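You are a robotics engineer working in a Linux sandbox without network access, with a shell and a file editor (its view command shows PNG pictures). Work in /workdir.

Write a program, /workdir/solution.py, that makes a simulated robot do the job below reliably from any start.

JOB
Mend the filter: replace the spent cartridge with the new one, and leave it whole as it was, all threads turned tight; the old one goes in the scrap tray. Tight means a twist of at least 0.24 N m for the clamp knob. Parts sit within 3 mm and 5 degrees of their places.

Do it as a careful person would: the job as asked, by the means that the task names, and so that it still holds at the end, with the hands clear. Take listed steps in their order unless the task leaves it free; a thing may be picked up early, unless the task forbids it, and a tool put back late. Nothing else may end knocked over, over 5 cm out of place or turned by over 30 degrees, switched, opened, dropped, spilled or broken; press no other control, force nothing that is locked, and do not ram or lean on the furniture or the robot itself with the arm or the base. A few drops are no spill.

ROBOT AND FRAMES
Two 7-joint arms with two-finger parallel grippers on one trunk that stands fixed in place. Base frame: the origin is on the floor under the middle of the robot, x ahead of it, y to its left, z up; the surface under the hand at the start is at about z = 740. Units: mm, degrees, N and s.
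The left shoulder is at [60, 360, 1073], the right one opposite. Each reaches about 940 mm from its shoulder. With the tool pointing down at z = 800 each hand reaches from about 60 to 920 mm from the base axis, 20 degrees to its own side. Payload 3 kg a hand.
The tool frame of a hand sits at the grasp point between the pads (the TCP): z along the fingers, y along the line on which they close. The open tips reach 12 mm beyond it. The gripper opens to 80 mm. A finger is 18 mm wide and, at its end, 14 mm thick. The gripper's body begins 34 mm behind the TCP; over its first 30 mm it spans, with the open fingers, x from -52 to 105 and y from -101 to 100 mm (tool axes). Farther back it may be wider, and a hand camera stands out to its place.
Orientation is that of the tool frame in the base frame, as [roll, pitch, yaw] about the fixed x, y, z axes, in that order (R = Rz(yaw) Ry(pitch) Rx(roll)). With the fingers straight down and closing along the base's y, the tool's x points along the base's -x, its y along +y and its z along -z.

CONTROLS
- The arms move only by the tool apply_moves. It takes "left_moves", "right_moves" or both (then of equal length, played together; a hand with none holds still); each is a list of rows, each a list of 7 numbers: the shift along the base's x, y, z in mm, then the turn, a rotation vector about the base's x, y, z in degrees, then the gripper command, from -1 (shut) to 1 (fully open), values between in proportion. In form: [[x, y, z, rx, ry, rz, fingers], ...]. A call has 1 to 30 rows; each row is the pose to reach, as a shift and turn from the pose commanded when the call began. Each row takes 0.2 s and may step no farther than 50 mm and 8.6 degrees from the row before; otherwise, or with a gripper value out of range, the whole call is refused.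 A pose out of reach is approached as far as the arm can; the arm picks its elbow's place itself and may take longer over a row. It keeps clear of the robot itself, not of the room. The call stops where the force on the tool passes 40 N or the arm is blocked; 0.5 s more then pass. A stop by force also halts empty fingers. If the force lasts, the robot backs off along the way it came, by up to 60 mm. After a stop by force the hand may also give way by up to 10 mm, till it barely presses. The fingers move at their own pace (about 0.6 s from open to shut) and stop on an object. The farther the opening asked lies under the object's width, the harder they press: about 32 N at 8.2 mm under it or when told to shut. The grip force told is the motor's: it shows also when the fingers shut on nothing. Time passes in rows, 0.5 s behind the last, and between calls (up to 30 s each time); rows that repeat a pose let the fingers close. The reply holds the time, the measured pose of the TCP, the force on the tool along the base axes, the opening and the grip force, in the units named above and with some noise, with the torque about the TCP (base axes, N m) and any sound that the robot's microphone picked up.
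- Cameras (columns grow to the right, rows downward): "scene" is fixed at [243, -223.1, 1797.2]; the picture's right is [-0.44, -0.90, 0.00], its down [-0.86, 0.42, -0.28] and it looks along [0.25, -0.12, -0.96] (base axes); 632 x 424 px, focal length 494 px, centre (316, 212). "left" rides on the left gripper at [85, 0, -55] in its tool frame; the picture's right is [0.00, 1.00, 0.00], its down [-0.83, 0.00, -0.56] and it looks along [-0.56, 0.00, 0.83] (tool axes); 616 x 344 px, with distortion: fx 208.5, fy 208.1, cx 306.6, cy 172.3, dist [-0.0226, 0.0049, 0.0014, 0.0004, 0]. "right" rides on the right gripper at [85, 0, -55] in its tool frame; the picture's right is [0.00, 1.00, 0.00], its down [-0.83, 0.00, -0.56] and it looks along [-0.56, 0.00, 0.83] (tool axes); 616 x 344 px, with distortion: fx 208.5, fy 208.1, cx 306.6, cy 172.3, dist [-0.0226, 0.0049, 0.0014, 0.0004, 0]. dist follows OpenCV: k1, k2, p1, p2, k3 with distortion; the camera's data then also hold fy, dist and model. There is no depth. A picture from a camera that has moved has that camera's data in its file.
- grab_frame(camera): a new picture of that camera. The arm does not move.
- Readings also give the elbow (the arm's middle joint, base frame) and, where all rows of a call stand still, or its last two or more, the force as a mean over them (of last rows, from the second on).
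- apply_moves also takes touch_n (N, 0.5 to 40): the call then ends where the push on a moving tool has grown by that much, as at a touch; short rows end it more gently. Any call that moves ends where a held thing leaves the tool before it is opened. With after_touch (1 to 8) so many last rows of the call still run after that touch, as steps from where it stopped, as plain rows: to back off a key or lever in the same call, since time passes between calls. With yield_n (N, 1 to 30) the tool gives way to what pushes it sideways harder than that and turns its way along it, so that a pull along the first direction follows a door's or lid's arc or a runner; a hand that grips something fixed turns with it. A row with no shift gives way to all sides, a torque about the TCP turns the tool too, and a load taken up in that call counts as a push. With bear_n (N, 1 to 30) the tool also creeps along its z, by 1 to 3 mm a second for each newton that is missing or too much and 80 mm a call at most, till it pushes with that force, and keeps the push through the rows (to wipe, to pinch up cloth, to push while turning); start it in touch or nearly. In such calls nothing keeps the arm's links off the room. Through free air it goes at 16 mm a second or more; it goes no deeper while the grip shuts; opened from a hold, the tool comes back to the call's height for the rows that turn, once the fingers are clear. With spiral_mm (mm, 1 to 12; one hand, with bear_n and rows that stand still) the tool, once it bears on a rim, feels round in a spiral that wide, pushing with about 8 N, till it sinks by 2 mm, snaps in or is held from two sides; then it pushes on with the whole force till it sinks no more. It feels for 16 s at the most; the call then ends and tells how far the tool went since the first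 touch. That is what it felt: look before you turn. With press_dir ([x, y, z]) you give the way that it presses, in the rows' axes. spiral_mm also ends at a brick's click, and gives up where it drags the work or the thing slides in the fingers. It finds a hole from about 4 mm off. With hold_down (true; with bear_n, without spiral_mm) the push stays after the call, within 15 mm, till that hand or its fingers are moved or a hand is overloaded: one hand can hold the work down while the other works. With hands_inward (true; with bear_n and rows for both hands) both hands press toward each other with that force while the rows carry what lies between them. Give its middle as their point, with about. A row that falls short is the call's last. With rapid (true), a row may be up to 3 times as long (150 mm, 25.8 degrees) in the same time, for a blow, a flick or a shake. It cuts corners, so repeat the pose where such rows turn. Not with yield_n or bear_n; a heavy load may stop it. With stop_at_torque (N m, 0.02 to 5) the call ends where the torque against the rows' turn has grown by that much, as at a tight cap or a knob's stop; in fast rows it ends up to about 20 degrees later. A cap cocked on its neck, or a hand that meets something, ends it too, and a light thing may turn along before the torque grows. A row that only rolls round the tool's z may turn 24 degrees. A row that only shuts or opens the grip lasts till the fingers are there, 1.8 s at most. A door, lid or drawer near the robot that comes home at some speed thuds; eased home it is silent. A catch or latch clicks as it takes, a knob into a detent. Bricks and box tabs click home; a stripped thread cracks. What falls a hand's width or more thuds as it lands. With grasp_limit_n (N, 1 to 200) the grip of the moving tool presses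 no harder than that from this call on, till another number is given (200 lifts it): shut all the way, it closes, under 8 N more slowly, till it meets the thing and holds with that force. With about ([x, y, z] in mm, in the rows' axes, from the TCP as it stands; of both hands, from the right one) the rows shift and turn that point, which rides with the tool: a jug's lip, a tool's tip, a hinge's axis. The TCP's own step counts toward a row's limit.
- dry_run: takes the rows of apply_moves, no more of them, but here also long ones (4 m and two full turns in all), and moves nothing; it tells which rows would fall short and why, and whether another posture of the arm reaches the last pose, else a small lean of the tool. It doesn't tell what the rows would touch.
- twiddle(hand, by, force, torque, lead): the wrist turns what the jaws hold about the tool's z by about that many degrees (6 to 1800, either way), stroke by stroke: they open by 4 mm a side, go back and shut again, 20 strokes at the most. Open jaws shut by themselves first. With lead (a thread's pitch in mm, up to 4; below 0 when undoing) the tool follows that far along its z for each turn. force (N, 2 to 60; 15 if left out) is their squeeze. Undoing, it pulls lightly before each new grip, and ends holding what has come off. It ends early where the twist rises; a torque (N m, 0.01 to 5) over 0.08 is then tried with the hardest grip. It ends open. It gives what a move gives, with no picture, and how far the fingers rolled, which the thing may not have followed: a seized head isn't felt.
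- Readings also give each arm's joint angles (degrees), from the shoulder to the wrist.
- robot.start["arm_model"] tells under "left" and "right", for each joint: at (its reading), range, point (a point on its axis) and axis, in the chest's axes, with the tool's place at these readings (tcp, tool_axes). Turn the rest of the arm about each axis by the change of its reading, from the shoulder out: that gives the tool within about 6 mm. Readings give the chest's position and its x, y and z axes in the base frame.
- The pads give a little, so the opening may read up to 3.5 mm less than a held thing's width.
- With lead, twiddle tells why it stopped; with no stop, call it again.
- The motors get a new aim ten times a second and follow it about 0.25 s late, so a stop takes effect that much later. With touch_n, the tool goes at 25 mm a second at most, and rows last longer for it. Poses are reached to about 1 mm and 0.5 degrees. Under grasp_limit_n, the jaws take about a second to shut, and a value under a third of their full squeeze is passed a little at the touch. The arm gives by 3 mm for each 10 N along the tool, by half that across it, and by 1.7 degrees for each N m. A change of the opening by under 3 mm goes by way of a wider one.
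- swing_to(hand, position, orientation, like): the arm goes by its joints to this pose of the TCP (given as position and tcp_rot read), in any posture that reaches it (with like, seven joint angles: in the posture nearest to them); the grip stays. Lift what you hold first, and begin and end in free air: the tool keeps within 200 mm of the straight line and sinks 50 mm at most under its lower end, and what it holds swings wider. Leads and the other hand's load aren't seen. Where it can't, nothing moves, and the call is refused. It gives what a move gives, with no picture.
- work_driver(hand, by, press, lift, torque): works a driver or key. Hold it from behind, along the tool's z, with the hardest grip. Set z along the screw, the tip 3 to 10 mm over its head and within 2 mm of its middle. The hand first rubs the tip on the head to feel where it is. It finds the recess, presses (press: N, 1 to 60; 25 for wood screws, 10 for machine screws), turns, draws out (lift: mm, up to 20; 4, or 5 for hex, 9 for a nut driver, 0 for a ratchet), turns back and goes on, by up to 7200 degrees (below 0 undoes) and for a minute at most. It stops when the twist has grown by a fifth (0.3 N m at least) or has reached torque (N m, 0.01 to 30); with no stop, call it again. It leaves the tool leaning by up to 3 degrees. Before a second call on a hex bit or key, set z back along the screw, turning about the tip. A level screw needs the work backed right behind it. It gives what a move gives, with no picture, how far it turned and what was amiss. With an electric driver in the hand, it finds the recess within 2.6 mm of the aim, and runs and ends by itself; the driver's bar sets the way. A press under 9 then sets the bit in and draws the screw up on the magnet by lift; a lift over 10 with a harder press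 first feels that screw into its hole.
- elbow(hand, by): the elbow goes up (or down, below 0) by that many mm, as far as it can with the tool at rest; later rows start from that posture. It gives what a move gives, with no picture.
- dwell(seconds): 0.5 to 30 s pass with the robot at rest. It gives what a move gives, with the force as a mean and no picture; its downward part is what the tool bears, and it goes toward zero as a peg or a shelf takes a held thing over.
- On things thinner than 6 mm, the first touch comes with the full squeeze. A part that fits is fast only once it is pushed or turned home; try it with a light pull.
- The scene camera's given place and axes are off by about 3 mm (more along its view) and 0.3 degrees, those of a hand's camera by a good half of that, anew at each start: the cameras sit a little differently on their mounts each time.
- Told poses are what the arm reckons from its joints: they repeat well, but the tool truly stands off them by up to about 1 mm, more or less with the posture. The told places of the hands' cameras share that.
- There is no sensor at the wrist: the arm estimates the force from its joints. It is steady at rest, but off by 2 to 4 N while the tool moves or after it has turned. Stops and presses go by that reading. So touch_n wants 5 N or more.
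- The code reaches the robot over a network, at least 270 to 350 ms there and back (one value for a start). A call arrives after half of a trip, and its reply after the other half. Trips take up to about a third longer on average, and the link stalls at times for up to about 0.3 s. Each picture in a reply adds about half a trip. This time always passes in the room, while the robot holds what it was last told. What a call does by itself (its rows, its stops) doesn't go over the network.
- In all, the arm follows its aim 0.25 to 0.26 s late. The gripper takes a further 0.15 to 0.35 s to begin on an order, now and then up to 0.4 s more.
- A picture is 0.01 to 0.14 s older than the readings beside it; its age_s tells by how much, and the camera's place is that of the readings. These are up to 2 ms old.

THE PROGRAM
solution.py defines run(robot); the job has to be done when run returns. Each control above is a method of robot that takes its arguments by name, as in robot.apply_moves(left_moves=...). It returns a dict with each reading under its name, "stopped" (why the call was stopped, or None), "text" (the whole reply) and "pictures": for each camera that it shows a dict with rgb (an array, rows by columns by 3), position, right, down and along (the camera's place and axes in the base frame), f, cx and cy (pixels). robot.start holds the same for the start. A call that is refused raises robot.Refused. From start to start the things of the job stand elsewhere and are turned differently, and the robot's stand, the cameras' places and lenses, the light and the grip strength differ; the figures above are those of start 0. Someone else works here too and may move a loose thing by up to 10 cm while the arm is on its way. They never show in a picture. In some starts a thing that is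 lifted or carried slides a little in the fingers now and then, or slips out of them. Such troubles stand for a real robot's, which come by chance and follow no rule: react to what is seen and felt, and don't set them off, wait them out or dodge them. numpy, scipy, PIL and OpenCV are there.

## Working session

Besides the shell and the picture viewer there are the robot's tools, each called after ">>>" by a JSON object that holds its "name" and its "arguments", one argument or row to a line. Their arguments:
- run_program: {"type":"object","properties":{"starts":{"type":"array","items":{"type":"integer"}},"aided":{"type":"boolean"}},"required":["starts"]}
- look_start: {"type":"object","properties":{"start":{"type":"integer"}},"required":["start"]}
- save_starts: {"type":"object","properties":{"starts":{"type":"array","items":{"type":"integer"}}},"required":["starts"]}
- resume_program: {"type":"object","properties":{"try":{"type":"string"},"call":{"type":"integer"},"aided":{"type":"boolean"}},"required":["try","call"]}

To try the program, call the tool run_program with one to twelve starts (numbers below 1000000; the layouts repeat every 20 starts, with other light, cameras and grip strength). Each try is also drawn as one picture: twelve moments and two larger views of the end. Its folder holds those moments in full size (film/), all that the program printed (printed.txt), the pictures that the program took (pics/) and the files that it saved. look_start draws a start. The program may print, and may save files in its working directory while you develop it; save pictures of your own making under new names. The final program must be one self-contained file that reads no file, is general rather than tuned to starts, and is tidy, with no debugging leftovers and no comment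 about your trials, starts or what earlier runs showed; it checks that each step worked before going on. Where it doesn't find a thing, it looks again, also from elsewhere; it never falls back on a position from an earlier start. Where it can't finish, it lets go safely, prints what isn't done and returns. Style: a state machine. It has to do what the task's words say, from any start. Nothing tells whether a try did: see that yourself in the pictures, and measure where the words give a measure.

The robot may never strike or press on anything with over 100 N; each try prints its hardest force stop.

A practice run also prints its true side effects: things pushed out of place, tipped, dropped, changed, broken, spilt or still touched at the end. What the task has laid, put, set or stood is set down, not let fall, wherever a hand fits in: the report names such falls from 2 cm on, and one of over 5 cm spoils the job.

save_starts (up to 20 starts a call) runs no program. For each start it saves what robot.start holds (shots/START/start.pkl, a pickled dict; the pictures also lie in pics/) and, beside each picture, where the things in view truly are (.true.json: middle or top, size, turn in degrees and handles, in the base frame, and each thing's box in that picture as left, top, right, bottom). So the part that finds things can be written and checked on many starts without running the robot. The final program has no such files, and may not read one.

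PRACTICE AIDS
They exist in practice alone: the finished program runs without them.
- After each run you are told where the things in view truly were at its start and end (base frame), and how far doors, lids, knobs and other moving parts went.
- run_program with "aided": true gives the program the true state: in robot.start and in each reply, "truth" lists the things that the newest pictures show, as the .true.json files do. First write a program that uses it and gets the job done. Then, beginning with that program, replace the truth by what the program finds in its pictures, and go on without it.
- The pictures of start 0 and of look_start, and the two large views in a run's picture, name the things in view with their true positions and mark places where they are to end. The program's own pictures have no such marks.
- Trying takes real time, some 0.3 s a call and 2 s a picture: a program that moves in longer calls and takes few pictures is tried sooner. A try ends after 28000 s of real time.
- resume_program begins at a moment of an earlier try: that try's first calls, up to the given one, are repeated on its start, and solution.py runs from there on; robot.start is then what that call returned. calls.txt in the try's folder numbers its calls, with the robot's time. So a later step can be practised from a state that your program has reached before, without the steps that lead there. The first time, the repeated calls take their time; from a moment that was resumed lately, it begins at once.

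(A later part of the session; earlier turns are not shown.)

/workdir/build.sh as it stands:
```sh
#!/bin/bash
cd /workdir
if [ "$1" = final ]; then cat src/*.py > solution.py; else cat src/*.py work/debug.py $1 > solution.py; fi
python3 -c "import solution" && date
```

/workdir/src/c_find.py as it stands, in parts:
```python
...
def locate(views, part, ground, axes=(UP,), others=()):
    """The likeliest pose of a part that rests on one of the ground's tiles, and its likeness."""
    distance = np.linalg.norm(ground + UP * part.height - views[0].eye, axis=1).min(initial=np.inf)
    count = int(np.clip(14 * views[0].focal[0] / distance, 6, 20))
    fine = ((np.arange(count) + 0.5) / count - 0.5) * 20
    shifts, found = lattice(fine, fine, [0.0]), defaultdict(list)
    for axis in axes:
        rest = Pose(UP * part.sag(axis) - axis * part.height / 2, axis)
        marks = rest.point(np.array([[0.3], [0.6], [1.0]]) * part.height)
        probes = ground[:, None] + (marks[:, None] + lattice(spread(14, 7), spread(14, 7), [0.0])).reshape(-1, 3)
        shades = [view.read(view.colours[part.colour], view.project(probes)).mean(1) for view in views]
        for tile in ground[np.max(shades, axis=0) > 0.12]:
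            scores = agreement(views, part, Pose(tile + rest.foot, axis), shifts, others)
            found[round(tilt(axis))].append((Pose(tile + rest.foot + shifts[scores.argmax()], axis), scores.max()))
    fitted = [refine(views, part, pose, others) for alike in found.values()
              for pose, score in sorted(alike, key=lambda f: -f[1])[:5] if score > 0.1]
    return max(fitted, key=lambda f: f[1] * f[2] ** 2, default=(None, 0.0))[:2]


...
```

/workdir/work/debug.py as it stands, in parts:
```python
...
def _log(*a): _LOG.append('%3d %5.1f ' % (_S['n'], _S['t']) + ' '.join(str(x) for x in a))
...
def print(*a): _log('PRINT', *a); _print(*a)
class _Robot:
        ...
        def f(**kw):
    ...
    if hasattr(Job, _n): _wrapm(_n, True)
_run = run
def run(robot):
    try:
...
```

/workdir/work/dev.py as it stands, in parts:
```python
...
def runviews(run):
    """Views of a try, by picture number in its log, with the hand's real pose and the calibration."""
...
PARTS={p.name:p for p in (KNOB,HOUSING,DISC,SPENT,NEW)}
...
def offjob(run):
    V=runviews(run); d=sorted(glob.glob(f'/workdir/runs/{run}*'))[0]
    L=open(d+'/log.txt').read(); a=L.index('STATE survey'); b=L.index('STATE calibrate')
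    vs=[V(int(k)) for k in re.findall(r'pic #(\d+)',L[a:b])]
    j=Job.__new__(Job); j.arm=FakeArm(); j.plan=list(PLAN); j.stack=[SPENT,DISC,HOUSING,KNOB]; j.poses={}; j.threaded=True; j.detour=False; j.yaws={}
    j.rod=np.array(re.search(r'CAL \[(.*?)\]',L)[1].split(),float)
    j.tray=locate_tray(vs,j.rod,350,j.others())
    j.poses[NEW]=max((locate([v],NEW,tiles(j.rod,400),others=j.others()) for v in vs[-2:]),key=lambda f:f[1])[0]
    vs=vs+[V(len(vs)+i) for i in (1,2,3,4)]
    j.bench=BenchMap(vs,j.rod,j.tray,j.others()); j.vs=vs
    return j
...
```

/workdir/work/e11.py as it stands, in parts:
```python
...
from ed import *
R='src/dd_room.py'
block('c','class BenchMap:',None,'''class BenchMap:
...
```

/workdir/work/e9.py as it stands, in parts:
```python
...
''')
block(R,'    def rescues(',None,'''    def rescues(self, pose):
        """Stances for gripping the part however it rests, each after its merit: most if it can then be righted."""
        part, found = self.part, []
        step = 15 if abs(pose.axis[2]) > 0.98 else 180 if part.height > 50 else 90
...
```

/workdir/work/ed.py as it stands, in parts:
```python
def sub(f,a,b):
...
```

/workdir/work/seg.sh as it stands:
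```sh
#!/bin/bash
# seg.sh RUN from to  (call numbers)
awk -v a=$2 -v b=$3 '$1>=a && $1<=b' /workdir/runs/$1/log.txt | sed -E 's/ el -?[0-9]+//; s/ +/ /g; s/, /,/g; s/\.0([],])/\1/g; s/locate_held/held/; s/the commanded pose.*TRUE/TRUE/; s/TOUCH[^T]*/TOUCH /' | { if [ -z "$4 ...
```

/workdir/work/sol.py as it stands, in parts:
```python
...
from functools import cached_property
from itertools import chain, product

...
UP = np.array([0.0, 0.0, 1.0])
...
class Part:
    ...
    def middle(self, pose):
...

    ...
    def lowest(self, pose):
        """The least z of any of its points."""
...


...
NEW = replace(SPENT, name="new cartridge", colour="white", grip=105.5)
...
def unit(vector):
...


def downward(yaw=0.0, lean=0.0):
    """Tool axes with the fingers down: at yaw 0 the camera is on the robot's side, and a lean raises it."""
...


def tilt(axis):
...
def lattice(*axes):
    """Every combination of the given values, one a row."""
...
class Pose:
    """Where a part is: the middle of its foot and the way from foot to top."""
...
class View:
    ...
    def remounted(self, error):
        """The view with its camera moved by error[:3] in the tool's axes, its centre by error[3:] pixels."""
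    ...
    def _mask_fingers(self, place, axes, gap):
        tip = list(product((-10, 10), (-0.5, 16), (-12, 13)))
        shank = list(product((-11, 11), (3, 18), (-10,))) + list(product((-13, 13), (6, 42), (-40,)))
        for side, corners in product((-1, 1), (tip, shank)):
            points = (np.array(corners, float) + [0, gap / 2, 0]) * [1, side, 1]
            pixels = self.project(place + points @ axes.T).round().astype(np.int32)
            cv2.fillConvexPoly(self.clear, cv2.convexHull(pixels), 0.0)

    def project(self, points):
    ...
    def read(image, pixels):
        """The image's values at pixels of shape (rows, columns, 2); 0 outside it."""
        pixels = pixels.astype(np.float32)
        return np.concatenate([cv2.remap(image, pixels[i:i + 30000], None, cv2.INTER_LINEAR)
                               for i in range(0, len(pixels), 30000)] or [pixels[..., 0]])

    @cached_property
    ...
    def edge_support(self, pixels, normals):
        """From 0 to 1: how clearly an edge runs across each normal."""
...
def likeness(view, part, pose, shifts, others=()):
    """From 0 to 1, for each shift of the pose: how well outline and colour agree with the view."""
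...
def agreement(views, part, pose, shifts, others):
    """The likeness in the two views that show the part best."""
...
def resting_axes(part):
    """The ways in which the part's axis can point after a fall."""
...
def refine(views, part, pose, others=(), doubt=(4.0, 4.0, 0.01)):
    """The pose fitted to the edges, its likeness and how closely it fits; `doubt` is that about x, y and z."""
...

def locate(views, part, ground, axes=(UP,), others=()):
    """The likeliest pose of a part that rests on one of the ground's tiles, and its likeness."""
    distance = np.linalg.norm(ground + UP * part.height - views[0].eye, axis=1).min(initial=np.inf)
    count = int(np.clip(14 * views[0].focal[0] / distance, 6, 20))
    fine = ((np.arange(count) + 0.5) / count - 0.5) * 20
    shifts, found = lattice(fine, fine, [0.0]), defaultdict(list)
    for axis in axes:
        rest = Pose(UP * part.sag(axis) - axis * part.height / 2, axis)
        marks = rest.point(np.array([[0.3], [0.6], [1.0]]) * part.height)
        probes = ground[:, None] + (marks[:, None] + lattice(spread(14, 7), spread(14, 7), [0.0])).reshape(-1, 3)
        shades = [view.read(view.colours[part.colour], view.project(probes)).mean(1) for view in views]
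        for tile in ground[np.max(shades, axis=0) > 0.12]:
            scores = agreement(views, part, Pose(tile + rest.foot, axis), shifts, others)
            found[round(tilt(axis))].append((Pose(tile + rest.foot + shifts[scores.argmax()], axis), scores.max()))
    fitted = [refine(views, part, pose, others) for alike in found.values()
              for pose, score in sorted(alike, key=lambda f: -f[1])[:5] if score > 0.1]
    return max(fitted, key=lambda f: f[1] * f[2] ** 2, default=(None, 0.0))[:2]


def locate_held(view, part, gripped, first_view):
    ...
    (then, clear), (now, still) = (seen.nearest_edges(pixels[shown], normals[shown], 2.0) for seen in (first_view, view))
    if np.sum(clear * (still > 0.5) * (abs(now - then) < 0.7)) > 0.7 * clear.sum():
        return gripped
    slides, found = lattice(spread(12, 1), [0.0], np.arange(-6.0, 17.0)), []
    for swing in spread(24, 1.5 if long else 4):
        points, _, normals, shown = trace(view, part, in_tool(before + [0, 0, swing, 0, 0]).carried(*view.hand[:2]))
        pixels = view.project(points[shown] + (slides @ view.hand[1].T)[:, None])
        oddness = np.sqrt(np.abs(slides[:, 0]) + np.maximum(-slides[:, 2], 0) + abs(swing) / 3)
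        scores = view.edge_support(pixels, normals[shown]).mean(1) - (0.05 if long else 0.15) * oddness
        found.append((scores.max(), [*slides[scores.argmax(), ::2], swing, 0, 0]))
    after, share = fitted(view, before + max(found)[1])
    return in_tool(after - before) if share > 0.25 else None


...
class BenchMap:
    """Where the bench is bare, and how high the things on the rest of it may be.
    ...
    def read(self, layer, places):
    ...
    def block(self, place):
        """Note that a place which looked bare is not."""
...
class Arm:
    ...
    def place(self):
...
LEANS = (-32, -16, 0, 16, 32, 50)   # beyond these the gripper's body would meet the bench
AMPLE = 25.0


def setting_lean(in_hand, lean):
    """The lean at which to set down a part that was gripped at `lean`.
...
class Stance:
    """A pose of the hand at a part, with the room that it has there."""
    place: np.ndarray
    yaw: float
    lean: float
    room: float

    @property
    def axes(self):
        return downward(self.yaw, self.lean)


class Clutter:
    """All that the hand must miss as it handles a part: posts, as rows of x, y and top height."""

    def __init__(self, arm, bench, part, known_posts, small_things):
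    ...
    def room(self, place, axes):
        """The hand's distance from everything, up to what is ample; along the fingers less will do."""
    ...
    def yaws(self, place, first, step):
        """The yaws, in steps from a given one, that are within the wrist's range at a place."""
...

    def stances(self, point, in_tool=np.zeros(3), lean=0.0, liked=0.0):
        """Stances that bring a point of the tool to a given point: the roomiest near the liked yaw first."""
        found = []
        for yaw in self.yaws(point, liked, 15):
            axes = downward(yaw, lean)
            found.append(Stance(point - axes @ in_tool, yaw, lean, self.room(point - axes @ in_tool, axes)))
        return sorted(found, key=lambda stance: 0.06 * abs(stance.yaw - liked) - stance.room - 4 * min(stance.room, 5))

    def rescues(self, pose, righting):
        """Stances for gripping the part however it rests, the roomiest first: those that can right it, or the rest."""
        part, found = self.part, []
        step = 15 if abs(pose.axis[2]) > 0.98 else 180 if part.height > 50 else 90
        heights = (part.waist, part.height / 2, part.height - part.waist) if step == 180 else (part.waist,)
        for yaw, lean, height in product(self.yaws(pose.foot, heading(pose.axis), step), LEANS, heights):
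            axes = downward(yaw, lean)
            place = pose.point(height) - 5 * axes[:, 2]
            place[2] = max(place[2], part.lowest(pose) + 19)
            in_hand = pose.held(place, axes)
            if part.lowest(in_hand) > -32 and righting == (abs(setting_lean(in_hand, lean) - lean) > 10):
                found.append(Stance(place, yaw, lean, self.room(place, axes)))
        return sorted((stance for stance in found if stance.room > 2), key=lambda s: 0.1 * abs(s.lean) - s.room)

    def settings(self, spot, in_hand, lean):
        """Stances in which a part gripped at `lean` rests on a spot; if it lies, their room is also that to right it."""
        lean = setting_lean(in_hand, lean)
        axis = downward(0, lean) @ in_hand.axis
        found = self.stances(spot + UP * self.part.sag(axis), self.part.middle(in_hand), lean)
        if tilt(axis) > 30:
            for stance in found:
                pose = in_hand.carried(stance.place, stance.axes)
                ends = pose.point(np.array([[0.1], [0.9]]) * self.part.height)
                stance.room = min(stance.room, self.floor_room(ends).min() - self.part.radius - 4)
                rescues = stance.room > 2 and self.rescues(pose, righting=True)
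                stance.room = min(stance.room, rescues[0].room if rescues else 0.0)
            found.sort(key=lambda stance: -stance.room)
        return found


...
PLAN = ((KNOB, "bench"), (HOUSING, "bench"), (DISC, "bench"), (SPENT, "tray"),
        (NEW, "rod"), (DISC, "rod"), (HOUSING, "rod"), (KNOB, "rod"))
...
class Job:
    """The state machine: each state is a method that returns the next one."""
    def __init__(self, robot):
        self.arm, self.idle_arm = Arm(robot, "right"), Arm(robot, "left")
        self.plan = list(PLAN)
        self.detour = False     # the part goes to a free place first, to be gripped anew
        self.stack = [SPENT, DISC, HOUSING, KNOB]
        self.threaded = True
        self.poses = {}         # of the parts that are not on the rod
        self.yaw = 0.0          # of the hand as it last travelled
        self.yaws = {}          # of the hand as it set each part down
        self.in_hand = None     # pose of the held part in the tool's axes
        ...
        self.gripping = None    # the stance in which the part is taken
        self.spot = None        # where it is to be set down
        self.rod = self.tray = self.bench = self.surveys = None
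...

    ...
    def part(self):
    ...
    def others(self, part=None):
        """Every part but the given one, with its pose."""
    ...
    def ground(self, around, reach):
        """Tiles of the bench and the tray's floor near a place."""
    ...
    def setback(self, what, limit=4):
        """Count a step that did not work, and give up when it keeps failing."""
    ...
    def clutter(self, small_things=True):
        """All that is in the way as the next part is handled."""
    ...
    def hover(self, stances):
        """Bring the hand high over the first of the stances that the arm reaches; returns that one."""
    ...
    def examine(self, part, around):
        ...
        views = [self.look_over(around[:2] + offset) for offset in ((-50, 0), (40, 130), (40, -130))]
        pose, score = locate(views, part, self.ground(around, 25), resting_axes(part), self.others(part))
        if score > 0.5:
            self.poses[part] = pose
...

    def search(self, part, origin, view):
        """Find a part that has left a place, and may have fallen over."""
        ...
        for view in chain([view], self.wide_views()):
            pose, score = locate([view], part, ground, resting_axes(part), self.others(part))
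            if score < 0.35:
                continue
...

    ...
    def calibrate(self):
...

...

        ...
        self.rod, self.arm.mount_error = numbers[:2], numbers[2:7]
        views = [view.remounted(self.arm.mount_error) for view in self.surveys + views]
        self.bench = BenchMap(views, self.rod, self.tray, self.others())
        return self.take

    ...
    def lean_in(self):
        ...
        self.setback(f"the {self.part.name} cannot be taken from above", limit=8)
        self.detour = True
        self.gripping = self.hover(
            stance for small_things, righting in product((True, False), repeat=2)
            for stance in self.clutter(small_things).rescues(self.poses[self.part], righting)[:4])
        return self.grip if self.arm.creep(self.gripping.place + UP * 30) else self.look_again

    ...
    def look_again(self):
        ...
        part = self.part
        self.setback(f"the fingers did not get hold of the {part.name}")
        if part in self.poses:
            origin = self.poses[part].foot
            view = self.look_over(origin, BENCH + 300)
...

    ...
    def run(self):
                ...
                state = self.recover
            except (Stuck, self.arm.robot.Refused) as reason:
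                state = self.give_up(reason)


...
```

```bash
cd /workdir && cat > work/e16.py <<'EOF'
from ed import *
R='src/dd_room.py'
# reading and masking
sub('b','''        pixels = pixels.astype(np.float32)
        return np.concatenate([cv2.remap(image, pixels[i:i + 30000], None, cv2.INTER_LINEAR)
                               for i in range(0, len(pixels), 30000)] or [pixels[..., 0]])
''','''        if not pixels.size:
            return np.zeros(pixels.shape[:2] + image.shape[2:], np.float32)
        return np.concatenate([cv2.remap(image, pixels[i:i + 30000].astype(np.float32), None, cv2.INTER_LINEAR)
                               for i in range(0, len(pixels), 30000)])
''')
sub('b','''            points = (np.array(corners, float) + [0, gap / 2, 0]) * [1, side, 1]
            pixels = self.project(place + points @ axes.T).round().astype(np.int32)
            cv2.fillConvexPoly(self.clear, cv2.convexHull(pixels), 0.0)
''','''            self.blot(place + (np.array(corners, float) + [0, gap / 2, 0]) * [1, side, 1] @ axes.T)

    def blot(self, points):
        """Disregard the part of the picture that the points span."""
        cv2.fillConvexPoly(self.clear, cv2.convexHull(self.project(points).round().astype(np.int32)), 0.0)
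''')
sub('c','''def locate(views, part, ground, axes=(UP,), others=()):
    """The likeliest pose of a part that rests on one of the ground's tiles, and its likeness."""
''','''def locate(views, part, ground, axes=(UP,), others=(), earlier=()):
    """The likeliest pose of a part that rests on one of the ground's tiles, and its likeness.

    What the earlier views show as well was there before the part, and doesn't count.
    """
''')
sub('c','''            found[round(tilt(axis))].append((Pose(tile + rest.foot + shifts[scores.argmax()], axis), scores.max()))
    fitted = [refine(views, part, pose, others) for alike in found.values()
              for pose, score in sorted(alike, key=lambda f: -f[1])[:5] if score > 0.1]
''','''            pose, score = Pose(tile + rest.foot + shifts[scores.argmax()], axis), scores.max()
            if score > 0.1 and not (earlier and agreement(earlier, part, pose, shifts / 2, ()).max() > score / 2):
                found[round(tilt(axis))].append((pose, score))
    fitted = [refine(views, part, pose, others) for alike in found.values()
              for pose, _ in sorted(alike, key=lambda f: -f[1])[:5]]
''')
sub('c','''view.edge_support(pixels, normals[shown]).mean(1) - (0.05 if long else 0.15) * oddness
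''','''view.edge_support(pixels, normals[shown]).sum(1) / max(shown.sum(), 1)
        scores -= (0.05 if long else 0.15) * oddness
''')
sub('e','''            pose, score = locate([view], part, ground, resting_axes(part), self.others(part))
''','''            pose, score = locate([view], part, ground, resting_axes(part), self.others(part), self.surveys)
''')
sub('e','''        pose, score = locate(views, part, self.ground(around, 25), resting_axes(part), self.others(part))
''','''        pose, score = locate(views, part, self.ground(around, 25), resting_axes(part), self.others(part), self.surveys)
''')
sub('e','''        views = [view.remounted(self.arm.mount_error) for view in self.surveys + views]
        self.bench = BenchMap(views, self.rod, self.tray, self.others())
''','''        self.surveys = [view.remounted(self.arm.mount_error) for view in self.surveys + views]
        self.bench = BenchMap(self.surveys, self.rod, self.tray, self.others())
        for view in self.surveys:
            view.blot(self.poses[NEW].foot + lattice([-28, 28], [-28, 28], [0, NEW.height]))
''')
# stances
sub(R,'''AMPLE = 25.0
''','''CRAMPED, AMPLE = 6.0, 25.0
''')
sub(R,'''    room: float

    @property
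    def axes(self):
        return downward(self.yaw, self.lean)
''','''    room: float
    righting: bool = False      # a fallen part that is gripped so can be stood up

    @property
    def axes(self):
        return downward(self.yaw, self.lean)

    def resembles(self, other):
        return np.linalg.norm(self.place - other.place) < 10 and np.linalg.norm(self.axes - other.axes) < 0.5
''')
block(R,'    def stances(self, point','        return sorted(found, key=lambda stance: 0.06','''    def stance(self, place, yaw, lean):
        """A stance with its room. Pointing away from the shoulder swings the elbow out, so that counts as cramped."""
        axes = downward(yaw, lean)
        strained = axes[:2, 2] @ unit(place[:2] - self.arm.shoulder) > 0.25
        return Stance(place, yaw, lean, min(self.room(place, axes), CRAMPED if strained else AMPLE))

    def stances(self, point, in_tool=np.zeros(3), lean=0.0, liked=0.0):
        """Stances that bring a point of the tool to a given point: the roomiest near the liked yaw first."""
        found = [self.stance(point - downward(yaw, lean) @ in_tool, yaw, lean) for yaw in self.yaws(point, liked, 15)]
''')
block(R,'    def rescues(self','        part, found','''    def rescues(self, pose):
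        """Stances for gripping the part however it rests: first those that can right it, last the cramped ones."""
''')
block(R,'            if part.lowest(in_hand) > -32','    def settings','''            if part.lowest(in_hand) > -32:
                found.append(self.stance(place, yaw, lean))
                found[-1].righting = abs(setting_lean(in_hand, lean) - lean) > 10
        return sorted((stance for stance in found if stance.room > 2),
                      key=lambda s: (s.room <= CRAMPED, not s.righting, 0.1 * abs(s.lean) - s.room))

''')
sub(R,'''                rescues = stance.room > 2 and self.rescues(pose, righting=True)
                stance.room = min(stance.room, rescues[0].room if rescues else 0.0)
''','''                rescues = stance.room > 2 and self.rescues(pose)
                stance.room = min(stance.room, rescues[0].room if rescues and rescues[0].righting else 0.0)
''')
sub('e','''            stance for small_things, righting in product((True, False), repeat=2)
            for stance in self.clutter(small_things).rescues(self.poses[self.part], righting)[:4])
''','''            stance for small_things in (True, False) for stance in self.clutter(small_things).rescues(pose)
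            if not any(stance.resembles(missed) for missed in self.misses))
''')
sub('e','''        self.detour = True
        self.gripping = self.hover(
''','''        self.detour, pose = True, self.poses[self.part]
        self.gripping = self.hover(
''')
sub('e','''        self.spot = None        # where''','''        self.misses = []        # the stances in which a grip has failed
        self.spot = None        # where''')
sub('e','''        self.setback(f"the fingers did not get hold of the {part.name}")
''','''        self.setback(f"the fingers did not get hold of the {part.name}")
        self.misses.append(self.gripping)
''')
sub('e','''            except (Stuck, self.arm.robot.Refused) as reason:
''','''            except (Stuck, self.arm.robot.Refused, cv2.error, ValueError, LookupError) as reason:
''')
EOF
cd work && python3 e16.py && cd .. && sed -i 's/where it is to be set down/where the part is to be set down/' src/e_job.py && python3 - <<'EOF'
s=open('/workdir/work/debug.py').read()
s=s.replace("_run = run\n","""_gu = Job.give_up
def _give_up(self, reason):
    if not isinstance(reason, Stuck): _log('PRINT TRACE', _tb.format_exc())
    return _gu(self, reason)
Job.give_up = _give_up
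_run = run
""")
open('/workdir/work/debug.py','w').write(s)
EOF
./build.sh; grep -n "rescues" work/*.py work/*.sh | grep -v "sol.py\|solution_v1\|/e[0-9]" | head
```

```text
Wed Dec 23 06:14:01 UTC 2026
work/k6.py:23:                rs=cl.rescues(pose,True)+cl.rescues(pose,False)
work/k6.py:24:                if not rs: c2=j.clutter(False); rs=c2.rescues(pose,True)+c2.rescues(pose,False); res='low'
```

```bash
cd /workdir/work && cat > v1.py <<'EOF'
from dev import *
for run in sys.argv[1:]:
    j=offjob(run+'/'); V=runviews(run+'/'); T=json.load(open(f'/workdir/runs/{run}/truths.json'))
    for v in j.vs: v.blot(j.poses[NEW].foot + lattice([-28, 28], [-28, 28], [0, NEW.height]))
    j.poses={}; j.stack=[]; n=0
    for line in open(f'/workdir/runs/{run}/log.txt'):
        m=re.search(r'pic #(\d+)',line)
        if m: k=int(m[1])
        m=re.search(r'locate (.*?) v1 t(\d\d\d+) -> (.*) TRUE (\[.*?\])',line)
        if m and m[1]!='closed filter' and k>8:
            n+=1
            if n>5: break
            part=PARTS[m[1]]; t=time.process_time()
            pose,score=locate([V(k)],part,j.ground(j.rod,450),resting_axes(part),[],j.vs)
            print(run,k,part.name,'OLD',m[3],'| NEW',pose and part.middle(pose).round(),'%.2f'%score,'| TRUE',m[4],'cpu %.0f'%(time.process_time()-t),flush=True)
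EOF
(python3 v1.py 015_start18 015_start4 015_start0 015_start19 > v1.out 2>&1 &)
```

```text
(no output)
```

>>> {"name": "run_program", "arguments": {
  "starts": [20,21,22,23,24,25],
  "aided": true
}}

```text
start 20: the program ran to its end; ended at 653 s after 300 calls; force stops 0; side effects: none; picture: runs/016_start20/film.png
truly, at the start (base frame, mm): new cartridge middle [441.0, -262.0, 790.0], turned 59.0 degrees; filter housing middle [540.0, -335.0, 837.0], turned -90.0 degrees; clamp knob middle [540.0, -335.0, 916.0], turned -90.0 degrees; scrap tray top [484.0, -460.0, 744.0], turned 63.0 degrees; scrap tray middle [484.0, -460.0, 757.0], turned -117.0 degrees; seal ring middle [480.0, -36.0, 744.0], turned 90.0 degrees; brass collar middle [545.0, -36.0, 746.0], turned 90.0 degrees; seal ring middle [480.0, 22.0, 744.0], turned 90.0 degrees; ball washer middle [415.0, -36.0, 745.0], turned 90.0 degrees; brass collar middle [545.0, 22.0, 746.0], turned 90.0 degrees; tap bonnet middle [610.0, -36.0, 755.0], turned 90.0 degrees; ball washer middle [415.0, 22.0, 745.0], turned 90.0 degrees; tap bonnet middle [610.0, 22.0, 755.0], turned 90.0 degrees; seal ring middle [480.0, 80.0, 744.0], turned 90.0 degrees
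truly, at the end (base frame, mm): new cartridge middle [540.0, -334.0, 828.0], turned 80.0 degrees; filter housing middle [541.0, -335.0, 837.0], turned -90.0 degrees; clamp knob middle [540.0, -335.0, 916.0], turned -168.0 degrees; spent cartridge middle [478.0, -461.0, 794.0], turned -90.0 degrees; scrap tray top [484.0, -460.0, 744.0], turned 63.0 degrees; scrap tray middle [484.0, -460.0, 757.0], turned -117.0 degrees; water filter leaflet middle [773.0, -481.0, 873.0], turned -95.0 degrees; blue badge middle [460.0, 545.0, 785.0], turned -90.0 degrees
the new cartridge slipped out of the fingers
the new cartridge slipped out of the fingers
tightening the clamp knob
done

start 21: the program ran to its end; ended at 568 s after 267 calls; force stops 0; side effects: none; picture: runs/016_start21/film.png
truly, at the start (base frame, mm): new cartridge middle [461.0, -20.0, 790.0], turned -26.0 degrees; filter housing middle [540.0, -135.0, 837.0], turned -90.0 degrees; clamp knob middle [540.0, -135.0, 916.0], turned -90.0 degrees; scrap tray top [440.0, -306.0, 744.0], turned 92.0 degrees; tap bonnet middle [610.0, 164.0, 755.0], turned 90.0 degrees; brass collar middle [545.0, 164.0, 746.0], turned 90.0 degrees; tap bonnet middle [610.0, 222.0, 755.0], turned 90.0 degrees; seal ring middle [480.0, 164.0, 744.0], turned 90.0 degrees; drip grille middle [702.0, 197.0, 751.0], turned -90.0 degrees; brass collar middle [545.0, 222.0, 746.0], turned 90.0 degrees; water filter leaflet middle [741.0, -269.0, 873.0], turned -94.0 degrees; seal ring middle [480.0, 222.0, 744.0], turned 90.0 degrees; ball washer middle [415.0, 164.0, 745.0], turned 90.0 degrees; tap bonnet middle [610.0, 280.0, 755.0], turned 90.0 degrees; beer tap leaflet middle [889.0, 220.0, 873.0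], turned -90.0 degrees; brass collar middle [545.0, 280.0, 746.0], turned 90.0 degrees
truly, at the end (base frame, mm): new cartridge middle [540.0, -135.0, 828.0], turned -55.0 degrees; filter housing middle [540.0, -135.0, 837.0], turned -90.0 degrees; clamp knob middle [540.0, -135.0, 916.0], turned 151.0 degrees; spent cartridge middle [441.0, -306.0, 794.0], turned -86.0 degrees; scrap tray middle [440.0, -306.0, 757.0], turned -88.0 degrees; water filter leaflet middle [741.0, -269.0, 873.0], turned -94.0 degrees
tightening the clamp knob
done

start 22: the program ran to its end; ended at 628 s after 282 calls; force stops 0; side effects: none; picture: runs/016_start22/film.png
truly, at the start (base frame, mm): new cartridge middle [652.0, -98.0, 790.0], turned -76.0 degrees; filter housing middle [540.0, -135.0, 837.0], turned -90.0 degrees; clamp knob middle [540.0, -135.0, 916.0], turned -90.0 degrees; scrap tray top [566.0, -287.0, 744.0], turned 97.0 degrees; tap bonnet middle [610.0, 164.0, 755.0], turned 90.0 degrees; brass collar middle [545.0, 164.0, 746.0], turned 90.0 degrees; scrap tray middle [566.0, -287.0, 757.0], turned -83.0 degrees; tap bonnet middle [610.0, 222.0, 755.0], turned 90.0 degrees; seal ring middle [480.0, 164.0, 744.0], turned 90.0 degrees; brass collar middle [545.0, 222.0, 746.0], turned 90.0 degrees; drip grille middle [702.0, 197.0, 751.0], turned -90.0 degrees; seal ring middle [480.0, 222.0, 744.0], turned 90.0 degrees; ball washer middle [415.0, 164.0, 745.0], turned 90.0 degrees; tap bonnet middle [610.0, 280.0, 755.0], turned 90.0 degrees; water filter leaflet middle [809.0, -269.0, 873.0], turned -89.0 degrees; brass collar middle [545.0, 280.0, 746.0], turned 90.0 degrees
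truly, at the end (base frame, mm): new cartridge middle [540.0, -135.0, 828.0], turned -61.0 degrees; filter housing middle [540.0, -135.0, 837.0], turned -90.0 degrees; clamp knob middle [540.0, -135.0, 916.0], turned -143.0 degrees; spent cartridge middle [563.0, -281.0, 794.0], turned -90.0 degrees; scrap tray middle [566.0, -287.0, 757.0], turned -83.0 degrees; water filter leaflet middle [809.0, -269.0, 873.0], turned -89.0 degrees
the clamp knob slipped out of the fingers
tightening the clamp knob
done

start 23: the program ran to its end; ended at 580 s after 272 calls; force stops 0; side effects: none; picture: runs/016_start23/film.png
truly, at the start (base frame, mm): new cartridge middle [319.0, -29.0, 790.0], turned -95.0 degrees; filter housing middle [440.0, -135.0, 837.0], turned -90.0 degrees; clamp knob middle [440.0, -135.0, 916.0], turned -90.0 degrees; scrap tray top [405.0, -283.0, 744.0], turned 64.0 degrees; water filter leaflet middle [671.0, -263.0, 873.0], turned -97.0 degrees; tap bonnet middle [510.0, 164.0, 755.0], turned 90.0 degrees; scrap tray middle [405.0, -283.0, 757.0], turned -116.0 degrees; beer tap leaflet middle [789.0, 220.0, 873.0], turned -90.0 degrees
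truly, at the end (base frame, mm): filter housing middle [440.0, -135.0, 837.0], turned -90.0 degrees; clamp knob middle [440.0, -135.0, 916.0], turned 150.0 degrees; spent cartridge middle [402.0, -284.0, 794.0], turned -90.0 degrees; scrap tray middle [405.0, -283.0, 757.0], turned -116.0 degrees; water filter leaflet middle [671.0, -263.0, 873.0], turned -97.0 degrees
tightening the clamp knob
done

start 24: the program ran to its end; ended at 574 s after 269 calls; force stops 0; side effects: none; picture: runs/016_start24/film.png
truly, at the start (base frame, mm): new cartridge middle [443.0, 18.0, 790.0], turned -104.0 degrees; filter housing middle [490.0, -185.0, 837.0], turned -90.0 degrees; clamp knob middle [490.0, -185.0, 916.0], turned -90.0 degrees; scrap tray top [404.0, -323.0, 744.0], turned 100.0 degrees; water filter leaflet middle [645.0, -295.0, 873.0], turned -93.0 degrees
truly, at the end (base frame, mm): new cartridge middle [490.0, -185.0, 828.0], turned -105.0 degrees; filter housing middle [491.0, -185.0, 837.0], turned -90.0 degrees; clamp knob middle [490.0, -185.0, 916.0], turned 160.0 degrees; spent cartridge middle [404.0, -323.0, 794.0], turned -90.0 degrees; scrap tray middle [404.0, -323.0, 757.0], turned -80.0 degrees; water filter leaflet middle [645.0, -295.0, 873.0], turned -93.0 degrees
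tightening the clamp knob
done

start 25: the program ran to its end; ended at 637 s after 284 calls; force stops 0; side effects: none; picture: runs/016_start25/film.png
truly, at the start (base frame, mm): new cartridge middle [386.0, -52.0, 790.0], turned 21.0 degrees; filter housing middle [540.0, -235.0, 837.0], turned -90.0 degrees; clamp knob middle [540.0, -235.0, 916.0], turned -90.0 degrees; scrap tray top [495.0, -396.0, 744.0], turned 121.0 degrees; tap bonnet middle [610.0, 64.0, 755.0], turned 90.0 degrees; tap bonnet middle [610.0, 122.0, 755.0], turned 90.0 degrees; brass collar middle [545.0, 64.0, 746.0], turned 90.0 degrees; drip grille middle [702.0, 97.0, 751.0], turned -90.0 degrees; brass collar middle [545.0, 122.0, 746.0], turned 90.0 degrees; seal ring middle [480.0, 64.0, 744.0], turned 90.0 degrees; tap bonnet middle [610.0, 180.0, 755.0], turned 90.0 degrees; beer tap leaflet middle [889.0, 120.0, 873.0], turned -90.0 degrees; seal ring middle [480.0, 122.0, 744.0], turned 90.0 degrees; brass collar middle [545.0, 180.0, 746.0], turned 90.0 degrees; ball washer middle [415.0, 64.0, 745.0], turned 90.0 degrees
truly, at the end (base frame, mm): filter housing middle [541.0, -235.0, 837.0], turned -90.0 degrees; clamp knob middle [540.0, -235.0, 916.0], turned 138.0 degrees; spent cartridge middle [495.0, -399.0, 794.0], turned -90.0 degrees; scrap tray top [495.0, -396.0, 744.0], turned 121.0 degrees; scrap tray middle [495.0, -396.0, 757.0], turned -59.0 degrees; water filter leaflet middle [770.0, -373.0, 873.0], turned -101.0 degrees
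the clamp knob is not where it was
tightening the clamp knob
done
```

```bash
cd /workdir && cat work/v1.out | cut -c1-200; grep -h KEYS runs/016_start20/log.txt | head -1; for d in runs/016*; do grep -h "twiddle" $d/log.txt | sed -E 's/.*mv twiddle r (\[[^]]*\]).*el -?[0-9]+/\1/' | cut -c1-160; done; tail -5 runs/016_start20/printed.txt
```

```text
Traceback (most recent call last):
  File "/workdir/work/v1.py", line 3, in <module>
    j=offjob(run+'/'); V=runviews(run+'/'); T=json.load(open(f'/workdir/runs/{run}/truths.json'))
  File "/workdir/work/dev.py", line 101, in offjob
    L=open(d+'/log.txt').read(); a=L.index('STATE survey'); b=L.index('STATE calibrate')
      ~~~~^^^^^^^^^^^^^^
NotADirectoryError: [Errno 20] Not a directory: '/workdir/runs/015_start18/calls.txt/log.txt'
288 624.7 KEYS ['stopped', 'text', 'time', 'fingers rolled', 'strokes', 'truth', 'pictures']
[539.4, -335.7, 919.6] fingers rolled: 163.0 | strokes: 4 | stopped: the twist at the wrist rose to the torque asked for 
[540.1, -334.5, 920.8] fingers rolled: 12.0 | strokes: 2 | stopped: the twist at the wrist rose to the torque asked for 
[540.1, -134.7, 920.9] fingers rolled: 163.0 | strokes: 4 | stopped: the twist at the wrist rose to the torque asked for 
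[540.0, -134.2, 921.0] fingers rolled: 1.0 | strokes: 2 | stopped: the twist at the wrist rose to the torque asked for 
[539.9, -134.4, 920.6] fingers rolled: 164.0 | strokes: 4 | stopped: the twist at the wrist rose to the torque asked for 
[539.9, -134.3, 920.6] fingers rolled: 21.0 | strokes: 2 | stopped: the twist at the wrist rose to the torque asked for 
[440.3, -134.9, 919.4] fingers rolled: 441.0 | strokes: 5 | stopped: the twist at the wrist rose to the torque asked for 
[439.8, -135.0, 921.3] fingers rolled: 1.0 | strokes: 2 | stopped: the twist at the wrist rose to the torque asked for 
[490.3, -183.8, 919.4] fingers rolled: 437.0 | strokes: 5 | stopped: the twist at the wrist rose to the torque asked for 
[490.1, -184.1, 920.4] fingers rolled: 32.0 | strokes: 2 | stopped: the twist at the wrist rose to the torque asked for 
[540.2, -234.7, 920.1] fingers rolled: 164.0 | strokes: 4 | stopped: the twist at the wrist rose to the torque asked for 
[540.1, -234.4, 921.0] fingers rolled: 11.0 | strokes: 2 | stopped: the twist at the wrist rose to the torque asked for 
the new cartridge slipped out of the fingers
the new cartridge slipped out of the fingers
tightening the clamp knob
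done
```

```bash
cd /workdir && for n in $(grep "slipped" runs/016_start20/log.txt | awk '{print $1}'); do W=190 work/seg.sh 016_start20 $((n-5)) $((n+3)); echo; done;  for n in $(grep "slipped" runs/016_start22/log.txt | awk '{print $1}'); do W=190 work/seg.sh 016_start22 $((n-3)) $((n+14)); echo; done
```

```text
145 298.7 mv 6 r [440.8,-262.9,865.5] [-179.8,0.1,-165] F [-1.1,-0.4,-1] gap 61.2 0.1 
145 298.7 STATE grip ('new cartridge','rod')
146 300.8 mv 6 r [440.3,-262.6,845.6] [-179.8,0.1,-165] F [0.5,0.1,1.2] gap 61.2 0.1 
147 302.5 mv 1 r [440.2,-262.6,845.6] [-179.9,0.1,-165] F [0.4,-0.3,1] gap 43.7 33.3 
147 302.5 STATE lift ('new cartridge','rod')
148 302.5 pic #22 
148 302.5 STATE fit ('new cartridge','rod')
149 305.3 mv 8 r [439.6,-262.9,1007.1] [180,0.5,-165.1] F [-0.4,-0.1,1.7] gap 0.0 25.6 stopped in row 7 (right hand): the held thing left the tool; TRUE [442,-265,790] foot 740.0 tilt 0
149 305.3 STATE recover ('new cartridge','rod')
150 306.9 mv 1 r [440.4,-263,1006.3] [180,0.4,-165.1] F [-0.1,0.4,1.1] gap 61.4 0.1 
150 306.9 PRINT the new cartridge slipped out of the fingers
151 308.4 mv 3 r [440.8,-263.2,1039.1] [-180,0.1,-179.9] F [-0.2,-1.5,-0.4] gap 61.4 0.0 
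152 308.4 pic #23 
152 308.4 locate new cartridge v1 t794 -> [ 440.53 -265.19 790. ] tilt 0 hd 0 0.79 TRUE [442,-265,790] foot 740.0 tilt 0 cpu 49
153 340.6 mv 4 r [390.9,-264.6,956.6] [-179.9,-0.1,179.7] F [-0.1,0.7,0.7] gap 61.4 0.1 

167 367.6 mv 8 r [441.1,-265.1,1050.5] [179.8,-0.2,-165.1] F [-0.4,-0.8,-0.4] gap 43.7 32.8 TRUE [441,-265,995] foot 945.0 tilt 0
168 369.4 mv 5 r [539.5,-335.5,1050.6] [-179.9,0.1,-179.8] F [-0.6,-1.6,-0.9] gap 43.7 33.0 TRUE [540,-335,995] foot 945.0 tilt 0
169 369.4 pic #30 
169 369.4 held new cartridge foot [ 0. 0. 105.8] swing 0.0 roll 0.0 same 1 centre [ 539.08 -335.21 994.83] TRUE [540,-335,995] foot 945.0 tilt 0 
170 371.1 mv 1 r [539.2,-334.9,1029] [-179.9,0.1,-179.7] F [-0.4,-1.9,-2.3] gap 43.7 32.0 TRUE [540,-335,971] foot 920.0 tilt 0
171 372.1 mv 7 r [539.4,-335,1028.9] [-179.9,0.1,-179.7] F [-0.3,-0.1,0.4] gap 0.0 25.2 heard: thud | stopped in row 1 (right hand): the held thing left the tool; TRUE [541,-335,828] foot 77
171 372.1 STATE recover ('new cartridge','rod')
172 373.7 mv 1 r [539.4,-335,1028.9] [-179.9,0.1,-179.7] F [-0.2,0.1,0.4] gap 61.4 0.0 
172 373.7 PRINT the new cartridge slipped out of the fingers
173 375.2 mv 3 r [539.1,-335.2,957] [-179.9,0.1,-179.7] F [-1.1,-0.7,2.3] gap 61.4 0.1 
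174 375.2 pic #31 
174 375.2 seat_error 0.2860587180988432
174 375.2 STATE take ('new cartridge','rod')
174 375.2 STATE approach_stack ('new cartridge','rod')
175 376.8 mv 1 r [539.1,-335.3,957.2] [-179.9,0.1,179.8] F [-0.8,-0.9,2.1] gap 61.4 0.0 
175 376.8 hover Stance(place=array([ 539.17,-335.12,883.5 ]),yaw=0,lean=0,room=inf,righting=False)

 72 148.3 pic #7 
 73 150.2 mv 3 r [539.8,-134.7,961.3] [-180,0,13.9] F [-0.8,-1.5,-0.2] gap 33.7 41.0 TRUE [539,-135,955] foot 944.0 tilt 0
 73 150.2 STATE carry_to_bench ('clamp knob','bench')
 73 150.2 free_spot [468.06 1.58 740. ]
 74 155.0 mv 30 r [507.2,-73.4,961.1] [179.9,-0.1,-73.3] F [-1.3,-1.1,-1.8] gap 0.0 28.2 heard: thud | stopped in row 19 (right hand): the held thing left the tool; TRUE [537,102,751] foot 7
 74 155.0 STATE recover ('clamp knob','bench')
 75 156.5 mv 1 r [507.3,-73.4,961.2] [179.9,-0.1,-73.3] F [-2.5,-0.7,-1] gap 50.5 0.1 
 75 156.5 PRINT the clamp knob slipped out of the fingers
 76 161.5 mv 21 r [507.6,-74.1,1039.8] [-180,-0.3,180] F [-0.9,-2.5,-2.8] gap 50.5 0.1 
 77 161.5 pic #8 
 77 161.5 locate clamp knob v1 t865 -> [536.86 103.42 751. ] tilt 0 hd 0 0.85 TRUE [537,102,751] foot 740.0 tilt 0 cpu 48
 78 194.1 mv 7 r [486.3,104.2,956.9] [-179.9,0.3,179.7] F [-1.1,-0.9,-0.5] gap 50.5 0.0 
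 79 194.1 pic #9 
 80 196.2 mv 4 r [576.6,165.2,956.3] [-179.9,0.1,179.7] F [-0.4,0.5,-2] gap 50.5 0.0 
 81 196.2 pic #10 
 82 198.8 mv 7 r [576.7,-26.3,957.1] [179.9,0.2,179.8] F [0.2,-1.1,-2.3] gap 50.5 0.1 
 83 198.8 pic #11 
 83 198.8 locate clamp knob v3 t9 -> [537.44 102.79 751. ] tilt 0 hd 0 0.81 TRUE [537,102,751] foot 740.0 tilt 0 cpu 6
 83 198.8 examine True
 83 198.8 STATE take ('clamp knob','bench')
 83 198.8 STATE approach ('clamp knob','bench')
 84 209.5 mv 15 r [537.3,103.3,957.6] [179.7,0,-104.9] F [-2.2,-0.1,-1.8] gap 50.5 0.1 
 85 210.5 mv 1 r [537.5,103.1,957.5] [179.7,0,-105] F [-1.8,0.2,-1.2] gap 50.5 0.0 
 85 210.5 hover Stance(place=array([537.44,102.79,756. ]),yaw=np.float64(75.0),lean=0,room=np.float64(25.0),righting=False)
 86 210.5 pic #12 
 86 210.5 locate clamp knob v1 t1 -> [537.51 102.62 751. ] tilt 0 hd 0 0.81 TRUE [537,102,751] foot 740.0 tilt 0 
 86 210.5 locate clamp knob v1 t1 -> [537.5 102.63 751. ] tilt 0 hd 0 0.81 TRUE [537,102,751] foot 740.0 tilt 0 
 87 217.9 mv 30 r [537.8,102.7,811.7] [179.7,0,-105] F [0.1,-2.5,0.2] gap 50.5 0.0 
 88 218.9 mv 1 r [537.9,102.7,807] [179.7,0,-105] F [1.2,1.7,0.1] gap 50.5 0.1 
 89 218.9 pic #13 
 89 218.9 locate clamp knob v1 t1 -> [537.7 103.28 751. ] tilt 0 hd 0 0.61 TRUE [537,102,751] foot 740.0 tilt 0 
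```

```bash
cd /workdir && cat > work/e17.py <<'EOF'
from ed import *
block('c','''            pose, score = Pose(tile + rest.foot + shifts''','''    return max(fitted''','''            found[round(tilt(axis))].append((Pose(tile + rest.foot + shifts[scores.argmax()], axis), scores.max()))
    fitted = []
    for alike in found.values():
        fresh = (pose for pose, score in sorted(alike, key=lambda f: -f[1])
                 if score > 0.1 and not (earlier and agreement(earlier, part, pose, shifts / 2, ()).max() > score / 2))
        fitted += [refine(views, part, pose, others) for pose in islice(fresh, 5)]
''')
sub('a','chain, product','chain, islice, product')
EOF
cd work && python3 e17.py && sed -i "s#V=runviews(run); d=sorted(glob.glob(f'/workdir/runs/{run}\*'))\[0\]#V=runviews(run); d=f'/workdir/runs/{run}' if os.path.isdir(f'/workdir/runs/{run}') else sorted(glob.glob(f'/workdir/runs/{run}*'))[0]#" dev.py && python3 -c "import dev" && (python3 v1.py 015_start18 015_start4 > v1.out 2>&1 &  python3 v1.py 015_start0 015_start19 > v2.out 2>&1; wait); cat v1.out v2.out | cut -c1-200
```

```text
015_start18 9 clamp knob OLD [674.7  -42.7  754.24] tilt 44 hd -164 0.94 | NEW [675. -43. 754.] 0.94 | TRUE [679.0, -39.0, 751.0] cpu 8
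015_start18 15 clamp knob OLD [ 485.35 -169.51  754.24] tilt 44 hd 119 0.80 | NEW [ 485. -168.  751.] 0.85 | TRUE [486.0, -168.0, 751.0] cpu 9
015_start18 21 clamp knob OLD [680.64  21.54 754.24] tilt 44 hd 135 0.64 | NEW [ 880. -152.  758.] 0.64 | TRUE [485.0, -114.0, 757.0] cpu 9
015_start18 26 clamp knob OLD [661.58  14.99 751.  ] tilt 0 hd 0 0.80 | NEW [ 484. -121.  754.] 0.67 | TRUE [485.0, -114.0, 757.0] cpu 10
015_start18 31 clamp knob OLD [668.96  12.63 754.24] tilt 44 hd 166 0.73 | NEW [ 484. -121.  754.] 0.69 | TRUE [485.0, -114.0, 757.0] cpu 10
015_start4 23 new cartridge OLD [756.66  10.34 763.  ] tilt 90 hd 90 0.66 | NEW [455.  44. 763.] 0.68 | TRUE [456.0, 43.0, 763.0] cpu 13
015_start0 15 pressure disc OLD [ 372.97 -687.21  746.  ] tilt 0 hd 0 0.86 | NEW [ 373. -687.  746.] 0.86 | TRUE [372.0, -688.0, 746.0] cpu 1
015_start0 21 pressure disc OLD [ 423.18 -582.03  746.  ] tilt 0 hd 0 0.87 | NEW [ 423. -582.  746.] 0.87 | TRUE [423.0, -583.0, 746.0] cpu 1
015_start0 32 spent cartridge OLD [ 519.5  -191.03  763.  ] tilt 90 hd 169 0.49 | NEW [ 519. -191.  763.] 0.49 | TRUE [544.0, -617.0, 763.0] cpu 9
015_start0 36 spent cartridge OLD [ 544.95 -616.09  763.  ] tilt 90 hd 159 0.63 | NEW [ 545. -616.  763.] 0.63 | TRUE [544.0, -617.0, 763.0] cpu 13
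015_start0 42 spent cartridge OLD [ 582.43 -624.64  790.  ] tilt 0 hd 0 0.67 | NEW [ 582. -625.  790.] 0.67 | TRUE [582.0, -626.0, 790.0] cpu 18
015_start19 9 clamp knob OLD [ 702.9  -263.63  754.24] tilt 44 hd 151 0.83 | NEW [ 703. -264.  754.] 0.83 | TRUE [697.0, -257.0, 757.0] cpu 7
015_start19 15 clamp knob OLD [ 421.03 -200.51  757.6 ] tilt 90 hd -179 0.62 | NEW [ 421. -201.  758.] 0.62 | TRUE [421.0, -199.0, 757.0] cpu 10
015_start19 19 clamp knob OLD [539.46 136.58 754.24] tilt 44 hd 90 0.72 | NEW [795. -73. 754.] 0.65 | TRUE [421.0, -199.0, 757.0] cpu 8
015_start19 23 clamp knob OLD [ 414.67 -201.92  754.24] tilt 44 hd 43 0.64 | NEW [ 415. -202.  754.] 0.64 | TRUE [421.0, -199.0, 757.0] cpu 8
015_start19 27 clamp knob OLD [547.3  136.82 754.24] tilt 44 hd 90 0.73 | NEW [ 421. -201.  758.] 0.62 | TRUE [421.0, -199.0, 757.0] cpu 11
```

```bash
cd /workdir && cat > work/x_slip.py <<'EOF'

def _run(robot):
    rng = np.random.default_rng(int(abs(sum(robot.start['pictures']['right']['rgb'][::7, ::7].astype(int).ravel()))))
    todo = [(p, g) for p, g in PLAN if rng.random() < 0.55]
    class R:
        start = robot.start; Refused = robot.Refused
        def __getattr__(s, n): return getattr(robot, n)
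        def apply_moves(s, **kw):
            a = job.arm
            rows = np.array(kw.get('right_moves', [[0] * 7]))
            if a.load and not job.detour and job.plan[0] in todo and np.linalg.norm(rows[-1, :2]) > 60 and len(kw) == 1:
                todo.remove(job.plan[0])
                k = int(rng.integers(len(rows)))
                rows[k:, 6] = (a.width + 8) / 40 - 1
                rows = rows[:k + 3]
                _log('INJECT', a.load.name, k, len(kw['right_moves']))
                robot.apply_moves(right_moves=[list(map(float, r)) for r in rows])
                robot.apply_moves(right_moves=[[0, 0, 0, 0, 0, 0, float(rows[-1, 6])]] * 3)
                return robot.apply_moves(right_moves=[[0, 0, 0, 0, 0, 0, -1]])
            return robot.apply_moves(**kw)
    job = Job(R()); job.run()
EOF
./build.sh work/x_slip.py
```

```text
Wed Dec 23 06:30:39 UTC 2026
```

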